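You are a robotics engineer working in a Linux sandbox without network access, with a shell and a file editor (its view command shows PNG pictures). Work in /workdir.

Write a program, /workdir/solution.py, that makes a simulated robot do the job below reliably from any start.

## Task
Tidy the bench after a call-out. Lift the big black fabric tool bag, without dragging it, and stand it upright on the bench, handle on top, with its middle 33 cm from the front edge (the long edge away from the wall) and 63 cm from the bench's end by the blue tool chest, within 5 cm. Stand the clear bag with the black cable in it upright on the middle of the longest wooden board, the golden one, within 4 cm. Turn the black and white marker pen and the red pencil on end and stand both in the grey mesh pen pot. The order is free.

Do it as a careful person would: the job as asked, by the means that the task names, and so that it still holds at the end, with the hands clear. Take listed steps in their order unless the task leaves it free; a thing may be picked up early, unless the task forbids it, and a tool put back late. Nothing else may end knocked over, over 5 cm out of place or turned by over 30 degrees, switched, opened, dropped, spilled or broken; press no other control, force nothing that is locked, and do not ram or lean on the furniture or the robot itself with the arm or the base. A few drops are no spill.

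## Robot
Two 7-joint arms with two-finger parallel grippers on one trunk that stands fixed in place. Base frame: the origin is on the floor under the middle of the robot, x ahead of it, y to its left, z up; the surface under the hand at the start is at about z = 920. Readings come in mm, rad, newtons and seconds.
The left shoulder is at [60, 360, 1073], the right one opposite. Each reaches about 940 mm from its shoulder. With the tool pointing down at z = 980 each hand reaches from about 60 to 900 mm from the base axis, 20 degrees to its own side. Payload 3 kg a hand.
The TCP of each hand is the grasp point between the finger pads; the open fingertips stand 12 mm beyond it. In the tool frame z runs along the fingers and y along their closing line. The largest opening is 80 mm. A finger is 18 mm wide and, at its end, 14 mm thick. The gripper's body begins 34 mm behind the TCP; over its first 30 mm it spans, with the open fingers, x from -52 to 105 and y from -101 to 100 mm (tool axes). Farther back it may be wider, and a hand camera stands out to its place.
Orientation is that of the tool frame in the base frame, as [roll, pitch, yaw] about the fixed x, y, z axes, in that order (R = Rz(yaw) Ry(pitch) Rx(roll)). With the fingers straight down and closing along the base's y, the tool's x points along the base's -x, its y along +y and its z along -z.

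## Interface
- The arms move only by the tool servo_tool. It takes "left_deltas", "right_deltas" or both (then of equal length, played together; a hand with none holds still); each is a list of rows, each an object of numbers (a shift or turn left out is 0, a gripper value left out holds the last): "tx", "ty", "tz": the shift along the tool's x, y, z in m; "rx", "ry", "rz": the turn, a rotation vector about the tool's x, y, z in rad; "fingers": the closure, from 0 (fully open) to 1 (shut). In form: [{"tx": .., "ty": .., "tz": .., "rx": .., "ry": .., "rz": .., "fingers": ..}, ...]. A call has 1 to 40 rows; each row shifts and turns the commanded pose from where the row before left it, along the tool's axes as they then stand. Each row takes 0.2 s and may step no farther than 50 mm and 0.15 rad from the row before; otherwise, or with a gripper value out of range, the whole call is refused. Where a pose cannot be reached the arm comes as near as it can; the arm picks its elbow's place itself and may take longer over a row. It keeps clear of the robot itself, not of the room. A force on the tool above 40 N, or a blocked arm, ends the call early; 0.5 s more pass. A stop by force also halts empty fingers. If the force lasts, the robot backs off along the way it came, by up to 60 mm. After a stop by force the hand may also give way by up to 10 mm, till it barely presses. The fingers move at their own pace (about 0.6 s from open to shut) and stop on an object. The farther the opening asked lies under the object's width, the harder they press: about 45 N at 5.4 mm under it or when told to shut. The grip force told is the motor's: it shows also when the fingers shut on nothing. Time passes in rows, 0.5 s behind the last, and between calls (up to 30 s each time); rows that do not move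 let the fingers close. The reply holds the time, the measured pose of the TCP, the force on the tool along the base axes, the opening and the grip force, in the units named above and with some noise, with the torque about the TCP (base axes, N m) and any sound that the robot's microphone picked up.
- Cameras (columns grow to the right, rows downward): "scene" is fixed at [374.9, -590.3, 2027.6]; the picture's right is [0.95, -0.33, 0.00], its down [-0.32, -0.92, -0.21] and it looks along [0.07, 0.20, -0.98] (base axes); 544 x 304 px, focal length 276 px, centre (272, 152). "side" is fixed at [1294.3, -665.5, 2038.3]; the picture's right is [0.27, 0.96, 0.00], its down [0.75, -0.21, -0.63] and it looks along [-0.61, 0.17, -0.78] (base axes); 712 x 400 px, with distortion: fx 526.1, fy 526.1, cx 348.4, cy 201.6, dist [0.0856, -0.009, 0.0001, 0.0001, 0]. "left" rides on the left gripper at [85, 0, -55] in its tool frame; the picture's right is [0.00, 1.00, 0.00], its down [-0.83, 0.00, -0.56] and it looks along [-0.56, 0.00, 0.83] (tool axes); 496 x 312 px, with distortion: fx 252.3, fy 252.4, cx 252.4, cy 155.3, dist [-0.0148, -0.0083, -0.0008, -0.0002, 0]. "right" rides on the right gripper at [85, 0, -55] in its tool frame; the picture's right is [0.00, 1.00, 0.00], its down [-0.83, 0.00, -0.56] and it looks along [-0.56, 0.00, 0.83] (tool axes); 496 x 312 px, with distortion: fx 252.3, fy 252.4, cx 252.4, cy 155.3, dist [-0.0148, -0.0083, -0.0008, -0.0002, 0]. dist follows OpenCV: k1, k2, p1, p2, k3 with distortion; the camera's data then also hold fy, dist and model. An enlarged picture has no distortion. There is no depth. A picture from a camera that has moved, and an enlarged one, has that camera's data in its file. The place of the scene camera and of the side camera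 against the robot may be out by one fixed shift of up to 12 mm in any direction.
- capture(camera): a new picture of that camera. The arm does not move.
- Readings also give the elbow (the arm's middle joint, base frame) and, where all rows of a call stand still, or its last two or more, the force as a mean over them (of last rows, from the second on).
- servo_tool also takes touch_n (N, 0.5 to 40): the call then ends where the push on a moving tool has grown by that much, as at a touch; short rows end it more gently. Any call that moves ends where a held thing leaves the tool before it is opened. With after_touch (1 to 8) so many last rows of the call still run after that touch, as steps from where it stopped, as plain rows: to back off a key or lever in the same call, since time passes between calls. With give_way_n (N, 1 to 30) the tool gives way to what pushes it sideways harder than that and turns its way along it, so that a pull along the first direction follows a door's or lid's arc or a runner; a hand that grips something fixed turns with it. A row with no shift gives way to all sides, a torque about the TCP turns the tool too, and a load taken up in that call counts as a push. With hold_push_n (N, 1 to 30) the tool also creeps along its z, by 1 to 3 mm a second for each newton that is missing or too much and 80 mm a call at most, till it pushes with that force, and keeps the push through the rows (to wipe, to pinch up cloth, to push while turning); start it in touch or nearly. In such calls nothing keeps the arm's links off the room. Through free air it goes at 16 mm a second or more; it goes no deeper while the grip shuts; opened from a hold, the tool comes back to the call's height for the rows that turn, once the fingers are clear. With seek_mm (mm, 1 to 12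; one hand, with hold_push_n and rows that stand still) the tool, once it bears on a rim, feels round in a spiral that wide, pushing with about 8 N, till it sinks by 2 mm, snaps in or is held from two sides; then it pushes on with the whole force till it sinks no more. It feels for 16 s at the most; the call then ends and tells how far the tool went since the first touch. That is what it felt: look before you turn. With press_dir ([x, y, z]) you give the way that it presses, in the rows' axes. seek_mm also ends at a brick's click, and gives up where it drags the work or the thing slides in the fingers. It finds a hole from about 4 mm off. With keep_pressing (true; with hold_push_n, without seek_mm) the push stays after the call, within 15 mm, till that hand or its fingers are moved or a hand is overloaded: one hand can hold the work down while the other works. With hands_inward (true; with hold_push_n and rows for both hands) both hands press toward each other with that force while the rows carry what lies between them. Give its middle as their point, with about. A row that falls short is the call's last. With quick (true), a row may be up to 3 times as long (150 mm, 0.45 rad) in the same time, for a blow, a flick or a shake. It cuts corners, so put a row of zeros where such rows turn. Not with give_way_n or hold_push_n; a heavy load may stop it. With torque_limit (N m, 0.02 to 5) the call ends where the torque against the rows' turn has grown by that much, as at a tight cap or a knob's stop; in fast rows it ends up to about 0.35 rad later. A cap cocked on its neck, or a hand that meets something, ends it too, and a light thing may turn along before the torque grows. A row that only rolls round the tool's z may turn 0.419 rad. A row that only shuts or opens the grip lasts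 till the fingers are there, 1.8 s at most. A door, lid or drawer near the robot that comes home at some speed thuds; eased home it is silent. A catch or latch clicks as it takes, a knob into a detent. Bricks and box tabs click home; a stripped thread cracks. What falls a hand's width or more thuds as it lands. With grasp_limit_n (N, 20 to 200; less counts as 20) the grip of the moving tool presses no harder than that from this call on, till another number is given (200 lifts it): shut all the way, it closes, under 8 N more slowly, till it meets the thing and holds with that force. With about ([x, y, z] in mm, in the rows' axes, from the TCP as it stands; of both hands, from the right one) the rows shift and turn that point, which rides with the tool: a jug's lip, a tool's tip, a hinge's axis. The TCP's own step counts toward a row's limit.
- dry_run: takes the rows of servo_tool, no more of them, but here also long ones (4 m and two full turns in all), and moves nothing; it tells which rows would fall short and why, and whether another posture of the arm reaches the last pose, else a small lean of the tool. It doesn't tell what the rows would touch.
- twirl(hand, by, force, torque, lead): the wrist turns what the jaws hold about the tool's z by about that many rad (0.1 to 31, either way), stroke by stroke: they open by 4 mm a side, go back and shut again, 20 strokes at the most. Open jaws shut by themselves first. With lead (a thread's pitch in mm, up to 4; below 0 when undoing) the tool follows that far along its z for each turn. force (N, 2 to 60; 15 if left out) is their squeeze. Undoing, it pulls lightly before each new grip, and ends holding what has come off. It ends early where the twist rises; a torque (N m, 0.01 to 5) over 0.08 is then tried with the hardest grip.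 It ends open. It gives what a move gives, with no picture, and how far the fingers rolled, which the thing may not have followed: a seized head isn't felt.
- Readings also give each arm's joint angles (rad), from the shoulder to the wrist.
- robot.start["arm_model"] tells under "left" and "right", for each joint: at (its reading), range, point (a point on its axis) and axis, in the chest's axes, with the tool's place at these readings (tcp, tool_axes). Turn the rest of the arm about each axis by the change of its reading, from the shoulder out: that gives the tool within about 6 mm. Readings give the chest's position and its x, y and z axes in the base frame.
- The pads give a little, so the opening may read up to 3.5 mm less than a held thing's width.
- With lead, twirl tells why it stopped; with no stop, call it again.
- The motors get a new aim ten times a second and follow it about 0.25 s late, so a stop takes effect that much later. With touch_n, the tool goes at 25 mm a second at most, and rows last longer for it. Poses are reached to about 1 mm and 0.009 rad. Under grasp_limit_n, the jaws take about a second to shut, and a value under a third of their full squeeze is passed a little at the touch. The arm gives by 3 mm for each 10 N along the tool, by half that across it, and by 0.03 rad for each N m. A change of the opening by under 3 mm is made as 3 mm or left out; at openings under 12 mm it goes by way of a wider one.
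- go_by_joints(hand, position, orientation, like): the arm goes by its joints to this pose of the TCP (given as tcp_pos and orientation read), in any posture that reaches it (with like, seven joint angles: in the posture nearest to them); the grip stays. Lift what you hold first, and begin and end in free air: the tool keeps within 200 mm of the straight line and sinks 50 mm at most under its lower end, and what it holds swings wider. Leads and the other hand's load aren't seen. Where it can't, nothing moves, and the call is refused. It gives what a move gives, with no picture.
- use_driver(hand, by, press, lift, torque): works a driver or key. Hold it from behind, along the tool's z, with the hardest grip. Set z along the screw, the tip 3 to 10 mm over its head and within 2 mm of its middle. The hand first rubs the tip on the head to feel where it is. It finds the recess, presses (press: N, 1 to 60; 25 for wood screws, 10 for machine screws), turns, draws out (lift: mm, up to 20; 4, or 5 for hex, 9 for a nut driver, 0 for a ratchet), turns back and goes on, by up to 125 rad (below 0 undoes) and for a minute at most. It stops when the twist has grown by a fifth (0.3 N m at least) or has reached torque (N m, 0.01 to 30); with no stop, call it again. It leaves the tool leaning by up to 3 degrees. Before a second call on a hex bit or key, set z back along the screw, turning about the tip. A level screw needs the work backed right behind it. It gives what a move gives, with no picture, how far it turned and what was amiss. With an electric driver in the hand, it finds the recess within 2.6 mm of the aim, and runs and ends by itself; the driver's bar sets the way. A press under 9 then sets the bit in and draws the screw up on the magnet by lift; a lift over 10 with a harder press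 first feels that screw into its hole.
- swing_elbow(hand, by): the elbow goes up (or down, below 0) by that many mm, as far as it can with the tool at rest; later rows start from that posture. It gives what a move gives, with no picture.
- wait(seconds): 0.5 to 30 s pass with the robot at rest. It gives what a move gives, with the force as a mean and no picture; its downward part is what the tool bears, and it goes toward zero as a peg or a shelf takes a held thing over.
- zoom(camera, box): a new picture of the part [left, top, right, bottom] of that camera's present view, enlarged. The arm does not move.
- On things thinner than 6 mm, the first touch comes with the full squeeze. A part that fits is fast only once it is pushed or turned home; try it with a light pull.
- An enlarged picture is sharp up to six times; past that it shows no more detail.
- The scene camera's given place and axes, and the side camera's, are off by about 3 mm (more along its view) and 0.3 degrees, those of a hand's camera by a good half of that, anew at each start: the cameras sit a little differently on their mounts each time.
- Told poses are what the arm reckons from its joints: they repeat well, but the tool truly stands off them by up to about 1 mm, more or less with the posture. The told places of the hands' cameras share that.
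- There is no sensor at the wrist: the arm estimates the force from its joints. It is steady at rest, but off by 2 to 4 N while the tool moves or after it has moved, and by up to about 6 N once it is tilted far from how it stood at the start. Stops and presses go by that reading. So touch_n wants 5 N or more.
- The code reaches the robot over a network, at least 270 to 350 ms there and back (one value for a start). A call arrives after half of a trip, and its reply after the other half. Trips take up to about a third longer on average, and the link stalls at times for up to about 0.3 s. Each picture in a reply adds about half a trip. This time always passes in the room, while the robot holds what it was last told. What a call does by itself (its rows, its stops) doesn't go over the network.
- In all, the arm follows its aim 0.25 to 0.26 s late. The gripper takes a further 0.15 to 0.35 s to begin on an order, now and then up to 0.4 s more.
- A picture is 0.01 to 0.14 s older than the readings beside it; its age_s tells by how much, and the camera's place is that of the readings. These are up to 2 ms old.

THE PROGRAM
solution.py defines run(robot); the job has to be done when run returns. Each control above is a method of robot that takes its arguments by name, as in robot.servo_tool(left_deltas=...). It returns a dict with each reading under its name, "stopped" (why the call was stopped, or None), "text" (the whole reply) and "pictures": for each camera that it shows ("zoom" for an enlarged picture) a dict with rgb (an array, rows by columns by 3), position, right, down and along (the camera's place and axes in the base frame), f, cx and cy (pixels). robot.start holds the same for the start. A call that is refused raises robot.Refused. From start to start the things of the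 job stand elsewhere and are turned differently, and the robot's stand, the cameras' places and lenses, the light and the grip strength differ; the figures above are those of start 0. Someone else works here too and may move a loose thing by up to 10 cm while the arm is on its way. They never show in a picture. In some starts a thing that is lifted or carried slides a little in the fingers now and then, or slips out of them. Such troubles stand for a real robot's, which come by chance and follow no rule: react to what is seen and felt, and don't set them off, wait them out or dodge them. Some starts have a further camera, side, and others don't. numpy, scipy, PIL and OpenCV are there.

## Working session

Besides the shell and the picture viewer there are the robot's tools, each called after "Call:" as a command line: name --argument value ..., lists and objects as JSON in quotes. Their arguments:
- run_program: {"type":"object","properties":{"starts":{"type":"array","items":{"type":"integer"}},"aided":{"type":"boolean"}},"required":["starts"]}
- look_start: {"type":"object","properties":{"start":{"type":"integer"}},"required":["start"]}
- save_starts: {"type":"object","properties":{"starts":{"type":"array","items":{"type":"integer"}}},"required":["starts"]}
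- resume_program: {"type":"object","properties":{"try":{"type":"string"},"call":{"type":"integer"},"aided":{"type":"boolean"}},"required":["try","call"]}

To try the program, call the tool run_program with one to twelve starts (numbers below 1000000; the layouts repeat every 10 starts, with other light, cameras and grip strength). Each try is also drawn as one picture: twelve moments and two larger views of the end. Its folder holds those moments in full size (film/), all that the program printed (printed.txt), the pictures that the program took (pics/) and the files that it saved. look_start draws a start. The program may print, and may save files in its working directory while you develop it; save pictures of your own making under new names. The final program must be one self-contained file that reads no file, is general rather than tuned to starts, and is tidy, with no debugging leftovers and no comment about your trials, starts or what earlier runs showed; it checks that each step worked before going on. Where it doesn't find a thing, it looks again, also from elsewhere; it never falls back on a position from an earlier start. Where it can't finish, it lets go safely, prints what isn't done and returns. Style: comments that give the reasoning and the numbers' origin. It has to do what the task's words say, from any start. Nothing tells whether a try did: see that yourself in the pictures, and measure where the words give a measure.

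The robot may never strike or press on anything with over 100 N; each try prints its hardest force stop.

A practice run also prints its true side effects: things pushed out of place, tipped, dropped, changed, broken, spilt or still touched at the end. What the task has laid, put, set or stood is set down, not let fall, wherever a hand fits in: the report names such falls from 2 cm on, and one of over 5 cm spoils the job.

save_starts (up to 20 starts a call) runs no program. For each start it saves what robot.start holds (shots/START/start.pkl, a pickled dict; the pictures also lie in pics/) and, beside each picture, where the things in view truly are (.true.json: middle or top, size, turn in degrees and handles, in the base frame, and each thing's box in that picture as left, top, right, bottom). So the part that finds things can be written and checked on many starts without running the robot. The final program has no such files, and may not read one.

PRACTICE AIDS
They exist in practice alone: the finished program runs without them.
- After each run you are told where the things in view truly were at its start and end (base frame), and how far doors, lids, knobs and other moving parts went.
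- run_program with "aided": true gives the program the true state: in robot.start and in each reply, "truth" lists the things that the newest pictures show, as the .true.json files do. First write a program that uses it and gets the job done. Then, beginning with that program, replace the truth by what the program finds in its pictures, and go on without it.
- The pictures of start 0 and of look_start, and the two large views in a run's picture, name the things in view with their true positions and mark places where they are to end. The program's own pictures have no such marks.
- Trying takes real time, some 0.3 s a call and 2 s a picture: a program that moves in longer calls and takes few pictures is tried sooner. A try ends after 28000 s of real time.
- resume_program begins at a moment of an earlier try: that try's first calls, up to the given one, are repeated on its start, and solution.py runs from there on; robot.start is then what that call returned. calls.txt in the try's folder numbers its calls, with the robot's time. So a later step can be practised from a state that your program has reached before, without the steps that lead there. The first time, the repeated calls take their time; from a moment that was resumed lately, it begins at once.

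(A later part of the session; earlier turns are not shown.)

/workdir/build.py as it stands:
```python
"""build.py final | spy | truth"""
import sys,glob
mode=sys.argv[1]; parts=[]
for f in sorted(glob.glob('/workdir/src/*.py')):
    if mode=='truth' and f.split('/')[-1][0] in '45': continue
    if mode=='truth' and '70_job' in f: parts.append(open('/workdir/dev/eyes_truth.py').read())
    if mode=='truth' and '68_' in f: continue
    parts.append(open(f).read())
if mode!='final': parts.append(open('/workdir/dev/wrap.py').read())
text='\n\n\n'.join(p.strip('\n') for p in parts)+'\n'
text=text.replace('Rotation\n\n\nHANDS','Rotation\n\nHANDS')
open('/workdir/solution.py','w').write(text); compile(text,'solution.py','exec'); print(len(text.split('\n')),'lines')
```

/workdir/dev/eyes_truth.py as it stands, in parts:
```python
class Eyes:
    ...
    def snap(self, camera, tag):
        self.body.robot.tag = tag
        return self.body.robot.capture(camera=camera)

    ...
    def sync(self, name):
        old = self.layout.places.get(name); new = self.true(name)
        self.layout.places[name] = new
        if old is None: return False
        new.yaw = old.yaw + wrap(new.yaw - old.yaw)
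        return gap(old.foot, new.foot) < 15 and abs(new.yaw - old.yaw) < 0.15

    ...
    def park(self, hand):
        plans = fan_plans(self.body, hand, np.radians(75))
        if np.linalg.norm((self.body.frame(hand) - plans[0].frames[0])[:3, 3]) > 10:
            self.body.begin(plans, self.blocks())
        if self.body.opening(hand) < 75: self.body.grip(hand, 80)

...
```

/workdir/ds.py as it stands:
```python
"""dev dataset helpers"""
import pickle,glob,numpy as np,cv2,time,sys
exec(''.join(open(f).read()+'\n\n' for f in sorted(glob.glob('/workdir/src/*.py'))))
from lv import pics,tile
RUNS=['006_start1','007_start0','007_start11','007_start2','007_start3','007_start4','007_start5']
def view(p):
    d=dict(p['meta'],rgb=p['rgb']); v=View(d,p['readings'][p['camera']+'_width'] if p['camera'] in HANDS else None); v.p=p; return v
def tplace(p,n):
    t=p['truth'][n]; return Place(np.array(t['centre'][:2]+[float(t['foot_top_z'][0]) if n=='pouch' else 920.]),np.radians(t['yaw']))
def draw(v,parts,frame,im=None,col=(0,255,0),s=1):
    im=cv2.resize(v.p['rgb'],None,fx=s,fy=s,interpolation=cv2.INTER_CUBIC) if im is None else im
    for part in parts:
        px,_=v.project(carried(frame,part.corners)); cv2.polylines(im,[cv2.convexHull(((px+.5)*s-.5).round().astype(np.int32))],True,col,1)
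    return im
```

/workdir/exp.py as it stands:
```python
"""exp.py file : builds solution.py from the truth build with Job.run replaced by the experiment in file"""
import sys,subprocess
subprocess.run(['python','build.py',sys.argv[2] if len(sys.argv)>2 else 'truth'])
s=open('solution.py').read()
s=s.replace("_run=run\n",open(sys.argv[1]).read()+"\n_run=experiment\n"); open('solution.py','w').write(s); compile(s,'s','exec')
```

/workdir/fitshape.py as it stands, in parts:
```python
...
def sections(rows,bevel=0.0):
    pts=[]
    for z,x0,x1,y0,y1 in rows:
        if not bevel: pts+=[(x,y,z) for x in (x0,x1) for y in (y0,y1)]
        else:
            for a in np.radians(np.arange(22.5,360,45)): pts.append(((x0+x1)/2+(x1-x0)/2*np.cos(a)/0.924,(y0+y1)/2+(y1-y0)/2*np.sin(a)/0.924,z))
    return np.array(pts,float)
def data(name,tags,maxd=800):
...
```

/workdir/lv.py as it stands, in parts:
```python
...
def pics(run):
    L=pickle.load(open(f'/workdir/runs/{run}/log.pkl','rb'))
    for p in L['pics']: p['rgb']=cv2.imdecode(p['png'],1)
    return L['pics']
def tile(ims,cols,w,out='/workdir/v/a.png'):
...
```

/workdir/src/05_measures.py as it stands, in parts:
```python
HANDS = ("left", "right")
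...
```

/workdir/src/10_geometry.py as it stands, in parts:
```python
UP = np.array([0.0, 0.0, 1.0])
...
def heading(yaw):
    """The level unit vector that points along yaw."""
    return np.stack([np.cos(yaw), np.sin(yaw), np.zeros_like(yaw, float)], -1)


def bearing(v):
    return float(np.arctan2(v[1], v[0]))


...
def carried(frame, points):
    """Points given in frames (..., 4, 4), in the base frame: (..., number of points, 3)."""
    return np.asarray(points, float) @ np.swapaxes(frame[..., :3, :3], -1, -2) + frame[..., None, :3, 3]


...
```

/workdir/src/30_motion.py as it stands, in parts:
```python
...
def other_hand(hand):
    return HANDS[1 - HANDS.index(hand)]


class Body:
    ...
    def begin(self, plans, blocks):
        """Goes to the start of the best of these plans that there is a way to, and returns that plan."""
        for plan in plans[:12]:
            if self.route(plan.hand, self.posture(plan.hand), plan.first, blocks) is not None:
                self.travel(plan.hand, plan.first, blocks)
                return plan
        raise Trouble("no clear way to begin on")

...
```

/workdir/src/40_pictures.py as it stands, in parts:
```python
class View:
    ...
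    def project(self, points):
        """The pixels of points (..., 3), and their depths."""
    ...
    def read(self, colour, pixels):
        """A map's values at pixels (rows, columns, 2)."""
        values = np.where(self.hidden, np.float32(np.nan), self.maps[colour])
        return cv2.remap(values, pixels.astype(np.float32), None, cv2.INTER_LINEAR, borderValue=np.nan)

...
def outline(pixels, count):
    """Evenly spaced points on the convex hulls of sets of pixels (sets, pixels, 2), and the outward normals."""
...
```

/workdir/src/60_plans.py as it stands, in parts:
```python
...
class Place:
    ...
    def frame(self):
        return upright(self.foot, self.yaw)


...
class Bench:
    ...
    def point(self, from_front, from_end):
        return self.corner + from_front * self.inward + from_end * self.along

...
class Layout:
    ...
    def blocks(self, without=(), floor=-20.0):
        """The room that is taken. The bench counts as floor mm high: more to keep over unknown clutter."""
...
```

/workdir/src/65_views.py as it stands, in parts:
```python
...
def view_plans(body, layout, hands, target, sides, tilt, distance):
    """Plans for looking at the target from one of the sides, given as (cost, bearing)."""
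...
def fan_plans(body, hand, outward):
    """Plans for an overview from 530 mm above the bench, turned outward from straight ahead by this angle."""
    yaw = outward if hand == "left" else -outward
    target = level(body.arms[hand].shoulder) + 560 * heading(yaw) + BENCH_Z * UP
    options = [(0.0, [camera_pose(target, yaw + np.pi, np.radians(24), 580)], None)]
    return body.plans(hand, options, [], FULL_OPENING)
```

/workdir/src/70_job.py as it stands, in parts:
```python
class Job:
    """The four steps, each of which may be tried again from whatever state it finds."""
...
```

View /workdir/v/a.png

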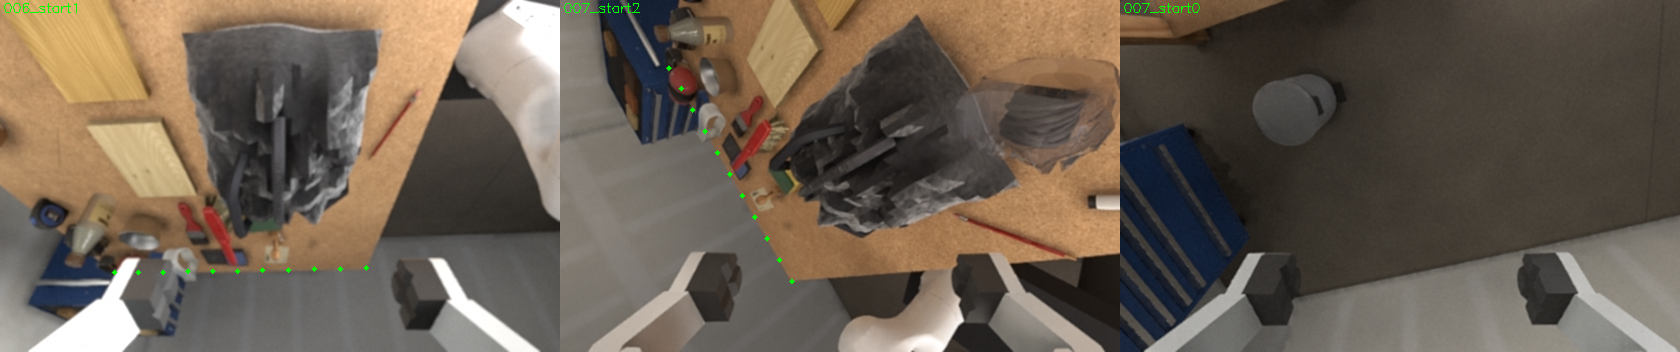

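```bash
cd /workdir && cat > dev/x5.py <<'E'
def experiment(robot):
    job=Job(robot); body=job.body; L=job.layout; e=job.eyes
    for hand in sorted(HANDS, key=lambda h: -abs(body.frame(h)[1, 3])): e.park(hand)
    for c in ('scene','side'):
        if c in robot.start['pictures']: e.snap(c,'survey')
    for hand in HANDS:
        e.snap(hand,'survey')
        for a in (25,-25):
            body.begin(fan_plans(body,hand,np.radians(a)),e.blocks()); e.snap(hand,'survey')
        e.park(hand)
    b = robot.T['bench wing top']; a = np.radians(b['yaw'] + 90); ex = heading(a); ey = np.cross(UP, ex)
    L.bench = Bench(np.array(b['top']) - 485 * ex + 630 * ey, ex, -ey)
    for n in ('bag', 'pouch', 'board', 'pot', 'marker', 'pencil'): e.sync(n)
    def look(tag,target,side,tilt,dist):
        plans=view_plans(body,L,HANDS,target,[(0.0,side)],np.radians(tilt),dist)
        if not plans or plans[0].merit<0.2: return False
        try:
            e.park(other_hand(plans[0].hand)); plan=body.begin([p for p in plans if p.hand==plans[0].hand],e.blocks())
        except Trouble as t: print('T',t); return False
        e.snap(plan.hand,tag); return True
    for tilt,dist in ((25,520),(38,620),(50,780),(58,900)):
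        if look('corner',L.bench.point(150,60),bearing(L.bench.along),tilt,dist): print('corner',tilt); break
    rng=np.random.default_rng(int(abs(robot.start['pictures']['scene']['position'][0])*10))
    for name,h,n,views in (('bag',130,6,((50,420),(35,430))),('pouch',100,8,((40,310),(28,330),(50,330)))):
        off=rng.uniform(0,6.3); done=0
        for k in range(n):
            tilt,dist=views[k%len(views)]
            done+=look('orbit '+name,L.places[name].foot+h*UP,off+k*2*np.pi/n,tilt,dist)
        print(name,done)
E
python exp.py dev/x5.py
```

```text
1020 lines
```

Call:
run_program --starts '[10,12,13,14,15,16,17,18,19,6,7,8]' --aided true

```text
start 10: the program ran to its end; ended at 95 s after 63 calls; force stops 0; side effects: none; picture: runs/012_start10/film.png
truly, at the start (base frame, mm): packed tool bag middle [466.0, -315.0, 1042.0], turned -93.0 degrees; bench wing top top [670.0, -170.0, 920.0], turned -90.0 degrees; bagged cable middle [534.0, -598.0, 1020.0], turned -64.0 degrees; oak sign board middle [740.0, -480.0, 929.0], turned -90.0 degrees; marker pen middle [249.0, -724.0, 929.0], turned 84.0 degrees; pen pot middle [493.0, -765.0, 969.0], turned -50.0 degrees; pencil middle [267.0, -497.0, 924.0], turned -64.0 degrees; bench brush middle [635.0, 90.0, 959.0], turned -88.0 degrees; sponge middle [525.0, 65.0, 936.0]; rubber stamp middle [500.0, 175.0, 959.0], turned -78.0 degrees
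truly, at the end (base frame, mm): packed tool bag middle [466.0, -315.0, 1042.0], turned -93.0 degrees; bench wing top top [670.0, -170.0, 920.0], turned -90.0 degrees; bagged cable middle [534.0, -598.0, 1020.0], turned -64.0 degrees; oak sign board middle [740.0, -480.0, 929.0], turned -90.0 degrees; marker pen middle [249.0, -724.0, 929.0], turned 84.0 degrees; pen pot middle [493.0, -765.0, 969.0], turned -50.0 degrees; pencil middle [267.0, -497.0, 924.0], turned -64.0 degrees; spare collet middle [660.0, -730.0, 929.0], turned -90.0 degrees; straight router bit middle [740.0, -725.0, 955.0], turned -90.0 degrees; v groove router bit middle [770.0, -725.0, 953.0], turned -90.0 degrees; cutter block middle [770.0, -725.0, 934.0], turned 0.0 degrees
corner 25
  ! posture differs [ 0.31 -0.02  0.32  1.5  -0.46  1.88 -1.72] [0.459, -0.017, 0.171, 1.503, -0.459, 1.878, -1.721]
bag 6
pouch 8
END bag off 153 tilt 0 | pouch off 237 tilt 0 [920.0, 1120.0] | marker off 247 tilt 0 z [920.0, 938.0] | pencil off 351 tilt 0 z [920.0, 928.0] | calls 63 pics 27 t 94.2 real 75

start 12: the program ran to its end; ended at 107 s after 63 calls; force stops 0; side effects: none; picture: runs/012_start12/film.png
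truly, at the start (base frame, mm): packed tool bag middle [489.0, 489.0, 1042.0], turned -45.0 degrees; bench wing top top [523.0, 778.0, 920.0], turned -45.0 degrees; bagged cable middle [615.0, 311.0, 1020.0], turned -82.0 degrees; oak sign board middle [792.0, 608.0, 929.0], turned -45.0 degrees; marker pen middle [526.0, 173.0, 929.0], turned -61.0 degrees; pen pot middle [694.0, 157.0, 969.0], turned 106.0 degrees; pencil middle [395.0, 294.0, 924.0], turned -82.0 degrees
truly, at the end (base frame, mm): packed tool bag middle [489.0, 489.0, 1042.0], turned -45.0 degrees; bench wing top top [523.0, 778.0, 920.0], turned -45.0 degrees; bagged cable middle [615.0, 311.0, 1020.0], turned -82.0 degrees; oak sign board middle [792.0, 608.0, 929.0], turned -45.0 degrees; marker pen middle [526.0, 173.0, 929.0], turned -61.0 degrees; pen pot middle [694.0, 157.0, 969.0], turned 106.0 degrees; pencil middle [395.0, 294.0, 924.0], turned -82.0 degrees; spare collet middle [912.0, 375.0, 929.0], turned -45.0 degrees
corner 25
bag 6
pouch 8
END bag off 195 tilt 0 | pouch off 346 tilt 0 [920.0, 1120.0] | marker off 169 tilt 0 z [920.0, 938.0] | pencil off 329 tilt 0 z [920.0, 928.0] | calls 63 pics 27 t 106.4 real 79

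start 13: the program ran to its end; ended at 94 s after 55 calls; force stops 0; side effects: none; picture: runs/012_start13/film.png
truly, at the start (base frame, mm): packed tool bag middle [633.0, 506.0, 1042.0], turned 179.0 degrees; bench wing top top [820.0, 680.0, 920.0], turned -90.0 degrees; bagged cable middle [700.0, 294.0, 1020.0], turned 179.0 degrees; oak sign board middle [890.0, 370.0, 929.0], turned -90.0 degrees; marker pen middle [379.0, 126.0, 929.0], turned -143.0 degrees; pen pot middle [503.0, 193.0, 969.0], turned -90.0 degrees; pencil middle [365.0, 440.0, 924.0], turned 67.0 degrees
truly, at the end (base frame, mm): packed tool bag middle [633.0, 506.0, 1042.0], turned 179.0 degrees; bench wing top top [820.0, 680.0, 920.0], turned -90.0 degrees; bagged cable middle [700.0, 294.0, 1020.0], turned 179.0 degrees; oak sign board middle [890.0, 370.0, 929.0], turned -90.0 degrees; marker pen middle [379.0, 126.0, 929.0], turned -143.0 degrees; pen pot middle [503.0, 193.0, 969.0], turned -90.0 degrees; pencil middle [365.0, 440.0, 924.0], turned 67.0 degrees; spare collet middle [810.0, 120.0, 929.0], turned -90.0 degrees; straight router bit middle [890.0, 125.0, 955.0], turned -90.0 degrees; v groove router bit middle [920.0, 125.0, 953.0], turned -90.0 degrees; ball nose router bit middle [950.0, 125.0, 952.0], turned -90.0 degrees; cutter block middle [920.0, 125.0, 934.0], turned 0.0 degrees
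corner 25
  ! posture differs [ 1.11 -0.94 -1.3   1.5  -0.97  1.1  -2.76] [1.044, -0.728, -1.435, 1.524, -0.691, 0.969, -2.873]
  ! posture differs [ 1.05 -0.87 -1.08  1.71 -0.63  1.28 -2.25] [0.869, -0.635, -1.114, 1.73, -0.333, 1.18, -2.426]
  ! posture differs [ 0.21 -0.    0.05  1.6  -0.57  1.48 -2.15] [0.365, 0.0, -0.101, 1.593, -0.569, 1.489, -2.149]
  ! posture differs [ 0.23  0.07  0.13  1.6  -0.74  1.39 -3.13] [0.389, 0.068, -0.042, 1.6, -0.723, 1.384, -3.138]
bag 4
pouch 7
END bag off 177 tilt 0 | pouch off 205 tilt 0 [920.0, 1120.0] | marker off 141 tilt 0 z [920.0, 938.0] | pencil off 283 tilt 0 z [920.0, 928.0] | calls 55 pics 24 t 93.2 real 69

start 14: the program ran to its end; ended at 93 s after 57 calls; force stops 0; side effects: none; picture: runs/012_start14/film.png
truly, at the start (base frame, mm): packed tool bag middle [626.0, 311.0, 1042.0], turned -86.0 degrees; bench wing top top [820.0, 480.0, 920.0], turned -90.0 degrees; bagged cable middle [549.0, -110.0, 1020.0], turned -3.0 degrees; oak sign board middle [806.0, 55.0, 929.0], turned -6.0 degrees; marker pen middle [386.0, -67.0, 929.0], turned -78.0 degrees; pen pot middle [456.0, 67.0, 969.0], turned -107.0 degrees; pencil middle [390.0, 238.0, 924.0], turned -124.0 degrees
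truly, at the end (base frame, mm): packed tool bag middle [626.0, 311.0, 1042.0], turned -86.0 degrees; bench wing top top [820.0, 480.0, 920.0], turned -90.0 degrees; bagged cable middle [549.0, -110.0, 1020.0], turned -3.0 degrees; oak sign board middle [806.0, 55.0, 929.0], turned -6.0 degrees; marker pen middle [386.0, -67.0, 929.0], turned -78.0 degrees; pen pot middle [456.0, 67.0, 969.0], turned -107.0 degrees; pencil middle [390.0, 238.0, 924.0], turned -124.0 degrees; spare collet middle [810.0, -80.0, 929.0], turned -90.0 degrees
corner 25
bag 5
pouch 8
END bag off 173 tilt 0 | pouch off 305 tilt 0 [920.0, 1120.0] | marker off 151 tilt 0 z [920.0, 938.0] | pencil off 183 tilt 0 z [920.0, 928.0] | calls 57 pics 26 t 92.3 real 69

start 15: the program ran to its end; ended at 121 s after 71 calls; force stops 0; side effects: none; picture: runs/012_start15/film.png
truly, at the start (base frame, mm): packed tool bag middle [541.0, 50.0, 1042.0], turned -90.0 degrees; bench wing top top [770.0, 230.0, 920.0], turned -90.0 degrees; bagged cable middle [631.0, -308.0, 1020.0], turned 2.0 degrees; oak sign board middle [840.0, -80.0, 929.0], turned -90.0 degrees; marker pen middle [358.0, -84.0, 929.0], turned 67.0 degrees; pen pot middle [526.0, -169.0, 969.0], turned 142.0 degrees; pencil middle [371.0, 242.0, 924.0], turned 179.0 degrees; sponge middle [625.0, 465.0, 936.0]; bench brush middle [735.0, 490.0, 959.0], turned -88.0 degrees
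truly, at the end (base frame, mm): packed tool bag middle [541.0, 50.0, 1042.0], turned -90.0 degrees; bench wing top top [770.0, 230.0, 920.0], turned -90.0 degrees; bagged cable middle [631.0, -308.0, 1020.0], turned 2.0 degrees; oak sign board middle [840.0, -80.0, 929.0], turned -90.0 degrees; marker pen middle [358.0, -84.0, 929.0], turned 67.0 degrees; pen pot middle [526.0, -169.0, 969.0], turned 142.0 degrees; pencil middle [371.0, 242.0, 924.0], turned 179.0 degrees; spare collet middle [760.0, -330.0, 929.0], turned -90.0 degrees; straight router bit middle [840.0, -325.0, 955.0], turned -90.0 degrees; v groove router bit middle [870.0, -325.0, 953.0], turned -90.0 degrees; cutter block middle [870.0, -325.0, 934.0], turned 0.0 degrees; ball nose router bit middle [900.0, -325.0, 952.0], turned -90.0 degrees
truly, parts that move: letter c key slides from 0 (shut) to 2 (open) mm: -0 at the start, -0 to -0 on the way, -0 at the end; escape key slides from 0 (shut) to 2 (open) mm: -0 at the start, -0 to -0 on the way, -0 at the end
corner 25
  ! posture differs [-0.15 -0.01 -0.22  1.28  0.14  1.77 -1.6 ] [0.009, -0.01, -0.372, 1.286, 0.14, 1.766, -1.6]
bag 6
pouch 8
END bag off 195 tilt 0 | pouch off 309 tilt 0 [920.0, 1120.0] | marker off 188 tilt 0 z [920.0, 938.0] | pencil off 439 tilt 0 z [920.0, 928.0] | calls 71 pics 27 t 119.9 real 85

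start 16: the program ran to its end; ended at 102 s after 60 calls; force stops 0; side effects: none; picture: runs/012_start16/film.png
truly, at the start (base frame, mm): packed tool bag middle [502.0, 155.0, 1042.0], turned -94.0 degrees; bench wing top top [720.0, 380.0, 920.0], turned -90.0 degrees; bagged cable middle [597.0, -109.0, 1020.0], turned -104.0 degrees; oak sign board middle [834.0, 100.0, 929.0], turned -85.0 degrees; marker pen middle [283.0, -219.0, 929.0], turned -22.0 degrees; pen pot middle [358.0, -103.0, 969.0], turned 146.0 degrees; pencil middle [307.0, 189.0, 924.0], turned 70.0 degrees; spare collet middle [710.0, -180.0, 929.0], turned -90.0 degrees
truly, at the end (base frame, mm): packed tool bag middle [502.0, 155.0, 1042.0], turned -94.0 degrees; bench wing top top [720.0, 380.0, 920.0], turned -90.0 degrees; bagged cable middle [597.0, -109.0, 1020.0], turned -104.0 degrees; oak sign board middle [834.0, 100.0, 929.0], turned -85.0 degrees; marker pen middle [283.0, -219.0, 929.0], turned -22.0 degrees; pen pot middle [358.0, -103.0, 969.0], turned 146.0 degrees; pencil middle [307.0, 189.0, 924.0], turned 70.0 degrees; spare collet middle [710.0, -180.0, 929.0], turned -90.0 degrees; straight router bit middle [790.0, -175.0, 955.0], turned -90.0 degrees; v groove router bit middle [820.0, -175.0, 953.0], turned -90.0 degrees; cutter block middle [820.0, -175.0, 934.0], turned 0.0 degrees; ball nose router bit middle [850.0, -175.0, 952.0], turned -90.0 degrees
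corner 25
bag 5
pouch 7
END bag off 234 tilt 0 | pouch off 316 tilt 0 [920.0, 1120.0] | marker off 138 tilt 0 z [920.0, 938.0] | pencil off 296 tilt 0 z [920.0, 928.0] | calls 60 pics 25 t 101.8 real 75

start 17: the program ran to its end; ended at 109 s after 65 calls; force stops 0; side effects: none; picture: runs/012_start17/film.png
truly, at the start (base frame, mm): packed tool bag middle [513.0, -290.0, 1042.0], turned -86.0 degrees; bench wing top top [670.0, -70.0, 920.0], turned -90.0 degrees; bagged cable middle [570.0, -584.0, 1020.0], turned -161.0 degrees; oak sign board middle [740.0, -380.0, 929.0], turned -90.0 degrees; marker pen middle [234.0, -655.0, 929.0], turned 7.0 degrees; pen pot middle [224.0, -559.0, 969.0], turned 155.0 degrees; pencil middle [308.0, -414.0, 924.0], turned -121.0 degrees
truly, at the end (base frame, mm): packed tool bag middle [513.0, -290.0, 1042.0], turned -86.0 degrees; bench wing top top [670.0, -70.0, 920.0], turned -90.0 degrees; bagged cable middle [570.0, -584.0, 1020.0], turned -161.0 degrees; oak sign board middle [740.0, -380.0, 929.0], turned -90.0 degrees; marker pen middle [234.0, -655.0, 929.0], turned 7.0 degrees; pen pot middle [224.0, -559.0, 969.0], turned 155.0 degrees; pencil middle [308.0, -414.0, 924.0], turned -121.0 degrees; spare collet middle [660.0, -630.0, 929.0], turned -90.0 degrees; straight router bit middle [740.0, -625.0, 955.0], turned -90.0 degrees; v groove router bit middle [770.0, -625.0, 953.0], turned -90.0 degrees; cutter block middle [770.0, -625.0, 934.0], turned 0.0 degrees; ball nose router bit middle [800.0, -625.0, 952.0], turned -90.0 degrees
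truly, parts that move: spray bottle trigger turns from 0 (shut) to 20 (open) degrees: -0 at the start, -0 to -0 on the way, -0 at the end
corner 25
  ! posture differs [-0.58 -0.05  0.77  1.07  0.14  1.98 -1.45] [-0.276, -0.035, 0.492, 1.066, 0.112, 1.984, -1.433]
bag 6
pouch 8
END bag off 220 tilt 0 | pouch off 266 tilt 0 [920.0, 1120.0] | marker off 97 tilt 0 z [920.0, 938.0] | pencil off 168 tilt 0 z [920.0, 928.0] | calls 65 pics 27 t 107.9 real 83

start 18: the program ran to its end; ended at 108 s after 63 calls; force stops 0; side effects: none; picture: runs/012_start18/film.png
truly, at the start (base frame, mm): packed tool bag middle [647.0, 163.0, 1042.0], turned -94.0 degrees; bench wing top top [820.0, 280.0, 920.0], turned -90.0 degrees; bagged cable middle [595.0, -313.0, 1020.0], turned -129.0 degrees; oak sign board middle [890.0, -30.0, 929.0], turned -90.0 degrees; marker pen middle [406.0, -163.0, 929.0], turned 166.0 degrees; pen pot middle [583.0, -57.0, 969.0], turned 43.0 degrees; pencil middle [390.0, 307.0, 924.0], turned -129.0 degrees
truly, at the end (base frame, mm): packed tool bag middle [647.0, 163.0, 1042.0], turned -94.0 degrees; bench wing top top [820.0, 280.0, 920.0], turned -90.0 degrees; bagged cable middle [595.0, -313.0, 1020.0], turned -129.0 degrees; oak sign board middle [890.0, -30.0, 929.0], turned -90.0 degrees; marker pen middle [406.0, -163.0, 929.0], turned 166.0 degrees; pen pot middle [583.0, -57.0, 969.0], turned 43.0 degrees; pencil middle [390.0, 307.0, 924.0], turned -129.0 degrees; spare collet middle [810.0, -280.0, 929.0], turned -90.0 degrees; straight router bit middle [890.0, -275.0, 955.0], turned -90.0 degrees; v groove router bit middle [920.0, -275.0, 953.0], turned -90.0 degrees; cutter block middle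 [920.0, -275.0, 934.0], turned 0.0 degrees; ball nose router bit middle [950.0, -275.0, 952.0], turned -90.0 degrees
corner 25
  ! posture differs [-0.06 -0.08 -0.12  1.3  -0.16  1.97  0.84] [-0.276, -0.082, 0.072, 1.3, -0.133, 1.967, 0.822]
bag 5
  ! posture differs [ 1.07 -0.02 -0.64  1.2   0.47  1.87 -0.47] [0.871, -0.014, -0.445, 1.201, 0.476, 1.869, -0.473]
pouch 8
END bag off 118 tilt 0 | pouch off 409 tilt 0 [920.0, 1120.0] | marker off 206 tilt 0 z [920.0, 938.0] | pencil off 412 tilt 0 z [920.0, 928.0] | calls 63 pics 26 t 107.2 real 81

start 19: the program ran to its end; ended at 102 s after 61 calls; force stops 0; side effects: none; picture: runs/012_start19/film.png
truly, at the start (base frame, mm): packed tool bag middle [508.0, 128.0, 1042.0], turned 87.0 degrees; bench wing top top [720.0, 280.0, 920.0], turned -90.0 degrees; bagged cable middle [608.0, -282.0, 1020.0], turned 119.0 degrees; oak sign board middle [778.0, -40.0, 929.0], turned -101.0 degrees; marker pen middle [275.0, -254.0, 929.0], turned 134.0 degrees; pen pot middle [414.0, -148.0, 969.0], turned 116.0 degrees; pencil middle [276.0, -6.0, 924.0], turned -58.0 degrees; spare collet middle [710.0, -280.0, 929.0], turned -90.0 degrees; straight router bit middle [790.0, -275.0, 955.0], turned -90.0 degrees; v groove router bit middle [820.0, -275.0, 953.0], turned -90.0 degrees; ball nose router bit middle [850.0, -275.0, 952.0], turned -90.0 degrees; cutter block middle [820.0, -275.0, 934.0], turned 0.0 degrees; maple plaque middle [790.0, 280.0, 929.0], turned -90.0 degrees
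truly, at the end (base frame, mm): packed tool bag middle [508.0, 128.0, 1042.0], turned 87.0 degrees; bench wing top top [720.0, 280.0, 920.0], turned -90.0 degrees; bagged cable middle [608.0, -282.0, 1020.0], turned 119.0 degrees; oak sign board middle [778.0, -40.0, 929.0], turned -101.0 degrees; marker pen middle [275.0, -254.0, 929.0], turned 134.0 degrees; pen pot middle [414.0, -148.0, 969.0], turned 116.0 degrees; pencil middle [276.0, -6.0, 924.0], turned -58.0 degrees; spare collet middle [710.0, -280.0, 929.0], turned -90.0 degrees; straight router bit middle [790.0, -275.0, 955.0], turned -90.0 degrees; v groove router bit middle [820.0, -275.0, 953.0], turned -90.0 degrees; ball nose router bit middle [850.0, -275.0, 952.0], turned -90.0 degrees; cutter block middle [820.0, -275.0, 934.0], turned 0.0 degrees
truly, parts that move: letter c key slides from 0 (shut) to 2 (open) mm: -0 at the start, -0 to -0 on the way, -0 at the end; escape key slides from 0 (shut) to 2 (open) mm: -0 at the start, -0 to -0 on the way, -0 at the end
corner 25
  ! posture differs [-0.57 -0.11  0.05  1.39 -0.03  1.94 -0.9 ] [-0.419, -0.112, -0.08, 1.395, -0.052, 1.943, -0.887]
  ! posture differs [-0.29  0.02  0.47  1.32  0.01  1.81 -1.88] [-0.056, 0.021, 0.225, 1.316, 0.009, 1.812, -1.885]
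bag 5
  ! posture differs [ 0.   -0.01  0.37  1.71 -0.1   1.45  1.75] [0.152, -0.005, 0.222, 1.709, -0.105, 1.459, 1.749]
pouch 8
END bag off 162 tilt 0 | pouch off 296 tilt 0 [920.0, 1120.0] | marker off 175 tilt 0 z [920.0, 938.0] | pencil off 198 tilt 0 z [920.0, 928.0] | calls 61 pics 26 t 100.8 real 77

start 6: the program ran to its end; ended at 110 s after 62 calls; force stops 0; side effects: none; picture: runs/012_start6/film.png
truly, at the start (base frame, mm): packed tool bag middle [502.0, 156.0, 1042.0], turned -94.0 degrees; bench wing top top [720.0, 380.0, 920.0], turned -90.0 degrees; bagged cable middle [597.0, -109.0, 1020.0], turned -104.0 degrees; oak sign board middle [834.0, 100.0, 929.0], turned -84.0 degrees; marker pen middle [283.0, -219.0, 929.0], turned -22.0 degrees; pen pot middle [358.0, -103.0, 969.0], turned 146.0 degrees; pencil middle [307.0, 189.0, 924.0], turned 70.0 degrees; spare collet middle [710.0, -180.0, 929.0], turned -90.0 degrees
truly, at the end (base frame, mm): packed tool bag middle [502.0, 156.0, 1042.0], turned -94.0 degrees; bench wing top top [720.0, 380.0, 920.0], turned -90.0 degrees; bagged cable middle [597.0, -109.0, 1020.0], turned -104.0 degrees; oak sign board middle [834.0, 100.0, 929.0], turned -84.0 degrees; marker pen middle [283.0, -219.0, 929.0], turned -22.0 degrees; pen pot middle [358.0, -103.0, 969.0], turned 146.0 degrees; pencil middle [307.0, 189.0, 924.0], turned 70.0 degrees; spare collet middle [710.0, -180.0, 929.0], turned -90.0 degrees; straight router bit middle [790.0, -175.0, 955.0], turned -90.0 degrees; v groove router bit middle [820.0, -175.0, 953.0], turned -90.0 degrees; cutter block middle [820.0, -175.0, 934.0], turned 0.0 degrees; ball nose router bit middle [850.0, -175.0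, 952.0], turned -90.0 degrees
corner 25
  ! posture differs [-0.44 -1.13  0.72  2.08  0.54  1.73  0.58] [-0.106, -0.902, 0.66, 2.108, 0.309, 1.6, 0.815]
  ! posture differs [-0.77 -0.83  0.96  1.62  0.58  1.85  1.24] [-0.525, -0.599, 0.972, 1.639, 0.342, 1.74, 1.422]
bag 5
  ! posture differs [ 1.21 -0.75 -1.1   1.3  -0.46  1.97 -1.26] [1.089, -0.597, -1.182, 1.316, -0.286, 1.911, -1.379]
pouch 7
END bag off 233 tilt 0 | pouch off 316 tilt 0 [920.0, 1120.0] | marker off 138 tilt 0 z [920.0, 938.0] | pencil off 296 tilt 0 z [920.0, 928.0] | calls 62 pics 25 t 109.3 real 85

start 7: the program ran to its end; ended at 91 s after 58 calls; force stops 0; side effects: none; picture: runs/012_start7/film.png
truly, at the start (base frame, mm): packed tool bag middle [513.0, -290.0, 1042.0], turned -86.0 degrees; bench wing top top [670.0, -70.0, 920.0], turned -90.0 degrees; bagged cable middle [570.0, -584.0, 1020.0], turned -161.0 degrees; oak sign board middle [740.0, -380.0, 929.0], turned -90.0 degrees; marker pen middle [234.0, -655.0, 929.0], turned 7.0 degrees; pen pot middle [224.0, -559.0, 969.0], turned 155.0 degrees; pencil middle [308.0, -414.0, 924.0], turned -121.0 degrees; sponge middle [525.0, 165.0, 936.0]; bench brush middle [635.0, 190.0, 959.0], turned -88.0 degrees
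truly, at the end (base frame, mm): packed tool bag middle [513.0, -290.0, 1042.0], turned -86.0 degrees; bench wing top top [670.0, -70.0, 920.0], turned -90.0 degrees; bagged cable middle [570.0, -584.0, 1020.0], turned -161.0 degrees; oak sign board middle [740.0, -380.0, 929.0], turned -90.0 degrees; marker pen middle [234.0, -655.0, 929.0], turned 7.0 degrees; pen pot middle [224.0, -559.0, 969.0], turned 155.0 degrees; pencil middle [308.0, -414.0, 924.0], turned -121.0 degrees; spare collet middle [660.0, -630.0, 929.0], turned -90.0 degrees; straight router bit middle [740.0, -625.0, 955.0], turned -90.0 degrees; v groove router bit middle [770.0, -625.0, 953.0], turned -90.0 degrees; cutter block middle [770.0, -625.0, 934.0], turned 0.0 degrees; ball nose router bit middle [800.0, -625.0, 952.0], turned -90.0 degrees
truly, parts that move: spray bottle trigger turns from 0 (shut) to 20 (open) degrees: -0 at the start, -0 to -0 on the way, -0 at the end
corner 25
  ! posture differs [-1.22 -0.98  1.08  1.54  0.64  1.95  1.34] [-1.087, -0.787, 1.164, 1.562, 0.457, 1.845, 1.478]
bag 6
  ! posture differs [-0.21 -0.04 -0.1   1.66  0.1   1.54  1.41] [-0.368, -0.044, 0.051, 1.667, 0.108, 1.532, 1.403]
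pouch 8
END bag off 220 tilt 0 | pouch off 266 tilt 0 [920.0, 1120.0] | marker off 97 tilt 0 z [920.0, 938.0] | pencil off 168 tilt 0 z [920.0, 928.0] | calls 58 pics 27 t 90.3 real 72

start 8: the program ran to its end; ended at 110 s after 62 calls; force stops 0; side effects: none; picture: runs/012_start8/film.png
truly, at the start (base frame, mm): packed tool bag middle [647.0, 162.0, 1042.0], turned -94.0 degrees; bench wing top top [820.0, 280.0, 920.0], turned -90.0 degrees; bagged cable middle [595.0, -314.0, 1020.0], turned -129.0 degrees; oak sign board middle [890.0, -30.0, 929.0], turned -90.0 degrees; marker pen middle [406.0, -163.0, 929.0], turned 166.0 degrees; pen pot middle [583.0, -57.0, 969.0], turned 43.0 degrees; pencil middle [390.0, 307.0, 924.0], turned -129.0 degrees
truly, at the end (base frame, mm): packed tool bag middle [647.0, 162.0, 1042.0], turned -94.0 degrees; bench wing top top [820.0, 280.0, 920.0], turned -90.0 degrees; bagged cable middle [595.0, -314.0, 1020.0], turned -129.0 degrees; oak sign board middle [890.0, -30.0, 929.0], turned -90.0 degrees; marker pen middle [406.0, -163.0, 929.0], turned 166.0 degrees; pen pot middle [583.0, -57.0, 969.0], turned 43.0 degrees; pencil middle [390.0, 307.0, 924.0], turned -129.0 degrees; spare collet middle [810.0, -280.0, 929.0], turned -90.0 degrees; straight router bit middle [890.0, -275.0, 955.0], turned -90.0 degrees; v groove router bit middle [920.0, -275.0, 953.0], turned -90.0 degrees; cutter block middle [920.0, -275.0, 934.0], turned 0.0 degrees; ball nose router bit middle [950.0, -275.0, 952.0], turned -90.0 degrees
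corner 25
  ! posture differs [ 0.45  0.07  0.31  1.45 -0.52  1.34 -3.23] [0.243, 0.073, 0.538, 1.447, -0.541, 1.342, -3.217]
bag 4
  ! posture differs [ 0.8  -0.04 -0.52  1.27 -0.26  1.72 -3.  ] [0.613, -0.04, -0.333, 1.265, -0.248, 1.714, -3.004]
pouch 8
END bag off 119 tilt 0 | pouch off 409 tilt 0 [920.0, 1120.0] | marker off 206 tilt 0 z [920.0, 938.0] | pencil off 412 tilt 0 z [920.0, 928.0] | calls 62 pics 25 t 108.9 real 80
```

```bash
cd /workdir
python - <<'E'
s=open('/workdir/ds.py').read()
s=s.replace("def view(p)","NEW=['012_start%d'%k for k in (10,12,13,14,15,16,17,18,19,6,7,8)]\ndef view(p)")
open('/workdir/ds.py','w').write(s)
E
cat > fitshape2.py <<'E'
from ds import *
import fitshape
cv2.setNumThreads(1)
def batch(D,sets,colour,step,band,depth=12,count=96):
    tot=np.zeros(len(sets))
    for v,pl,m in D:
        px,d=v.project(carried(pl.frame,sets.reshape(-1,3)).reshape(sets.shape))
        pts,n=outline(px,count); sc=(v.focus[0]/d.mean(1))[:,None,None]
        i,o=(n*np.maximum(r*sc,1.5) for r in (min(band,depth),band))
        rd=lambda x: cv2.remap(m,x.astype(np.float32),None,cv2.INTER_LINEAR,borderValue=np.nan)
        st=sum(rd(pts-s*i)-rd(pts+s*o) for s in (.35,1.))/2
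        tot+=np.nansum(np.tanh(st/step),1)/(np.isfinite(st).sum(1)+10)
    return tot/len(D)
def tune(D,V,colour,step,bands):
    D=[(v,pl,np.where(v.hidden,np.float32(np.nan),v.maps[colour])) for v,pl in D]
    V=np.array(V,float)
    for band,h,its in bands:
        for it in range(its):
            E=np.eye(V.size).reshape(-1,*V.shape)*h
            s=batch(D,np.concatenate([V[None],V+E,V-E]),colour,step,band); s0,sp,sm=s[0],s[1:V.size+1],s[V.size+1:]
            g=(np.maximum(np.maximum(sp,sm)-s0,0)*np.sign(sp-sm)).reshape(V.shape)
            if not g.any(): break
            g=np.sign(g)*np.sqrt(np.abs(g)/np.abs(g).max())*h
            c=np.array([V+g*k for k in (0,.25,.5,1,1.5)]); r=batch(D,c,colour,step,band); 
            if r.argmax()==0: break
            V=c[r.argmax()]
        print(band,h,it,round(s0,3),flush=True)
    from scipy.spatial import ConvexHull
    V=V.round(); V=V[ConvexHull(V).vertices]
    # drop the corners that matter least
    while True:
        sets=np.array([V]+[np.vstack([V[:k],V[k-1][None],V[k+1:]]) for k in range(len(V))]); s=batch(D,sets,colour,step,band)
        k=s[1:].argmax()
        if s[0]-s[1+k]>0.002: break
        V=np.delete(V,k,0)
    V=V[np.lexsort((V[:,0],V[:,2]//30))]
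    print(len(V),round(s[0],3),[tuple(x) for x in V.astype(int).tolist()],flush=True)
def ring(z,rx,y0,y1,ym=None,n=8):
    ym=(y0+y1)/2 if ym is None else ym
    return [(rx*np.cos(a),ym+np.sin(a)*((y1-ym) if np.sin(a)>0 else (ym-y0)),z) for a in np.arange(n)*2*np.pi/n]
fitshape.RUNS[:]=NEW+['006_start1','007_start11','007_start3','007_start4','007_start5']
if sys.argv[1]=='bag':
    D=fitshape.data('bag',('orbit','inspect bag','glance bag'),650); print(len(D))
    V=list(fitshape.sections([[10,-133,133,-124,128],[148,-102,110,-92,104],[193,-80,80,-50,62]]))+[(-44,62,240),(42,62,240),(-65,3,220),(60,3,220)]+[(0,-112,110),(0,112,110)]
    tune(D,V,'grey',0.6,[(8,6,15),(6,3,15),(5,2,10)])
else:
    D=fitshape.data('pouch',('pouch near','inspect pouch','glance pouch','orbit pouch'),600); print(len(D))
    tune(D,ring(5,38,-20,26,n=6)+ring(80,47,-36,36,10,n=6)+ring(150,48,-40,38,12,n=6)+[(-48,22,198),(44,22,198)],'veil',0.4,[(6,5,15),(4,3,15),(3,2,10)])
    tune(D,ring(8,16,-16,14,n=4)+ring(40,28,-21,21,n=6)+ring(135,29,-21,20,n=6)+ring(162,15,-15,15,n=4),'grey',0.4,[(6,5,15),(4,3,15),(3,2,10)])
E
export OMP_NUM_THREADS=1 OPENBLAS_NUM_THREADS=1; (python fitshape2.py bag > v/bag.txt 2>&1 &); timeout 570 python fitshape2.py pouch; cat v/bag.txt
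```

```text
115
6 5 14 0.469
4 3 14 0.414
3 2 9 0.36
16 0.356 [(47, 22, -4), (-47, -8, 20), (-37, -22, 25), (-36, 32, 2), (15, -30, 14), (31, -39, 57), (-20, -39, 85), (-44, 35, 124), (35, 41, 148), (-36, -32, 155), (24, -36, 166), (48, -5, 160), (-51, 19, 200), (-42, -3, 195), (-3, 38, 181), (47, 19, 199)]
6 5 12 0.499
4 3 7 0.432
3 2 6 0.378
15 0.373 [(-20, 18, 26), (-27, 12, 44), (-24, -20, 40), (17, -19, 47), (23, 19, 30), (-31, -11, 130), (-24, -21, 139), (-21, 19, 139), (23, -20, 139), (24, 21, 142), (28, 7, 131), (-19, 0, 163), (-2, 17, 167), (4, -17, 165), (17, 9, 163)]
164
8 6 14 0.481
6 3 12 0.432
5 2 9 0.393
13 0.384 [(-131, -127, 20), (-142, 126, 51), (139, -117, 51), (139, 128, 54), (-107, -100, 134), (-28, 120, 128), (110, 99, 131), (116, -73, 148), (-87, 16, 196), (-64, -50, 191), (27, -60, 194), (-43, 62, 240), (42, 61, 240)]
```

```bash
cd /workdir && cat > t12.py <<'E'
from ds import *
ims=[]
for n,z in (('marker',12),('pencil',6)):
    for run in ('006_start1','007_start3','007_start4','007_start5'):
        p=[q for q in pics(run) if q['tag']=='glance '+n][-1]; v=view(p); pl=tplace(p,n)
        g=np.stack(np.meshgrid(np.arange(-100,100.1,.25),np.arange(-15,15.1,.25),[z]),-1)[:,:,0]
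        px,_=v.project(carried(pl.frame,g.reshape(-1,3)).reshape(g.shape))
        im=cv2.remap(p['rgb'],px,None,cv2.INTER_CUBIC)
        for x in range(-100,101,10): cv2.line(im,((x+100)*4,0),((x+100)*4,14 if x%50==0 else 6),(0,255,0),1)
        cv2.line(im,(0,60),(30,60),(0,255,0),1); cv2.line(im,(770,60),(800,60),(0,255,0),1)
        ims.append((im,''))
tile(ims,2,801)
E
python t12.py
```

```text
(no output)
```

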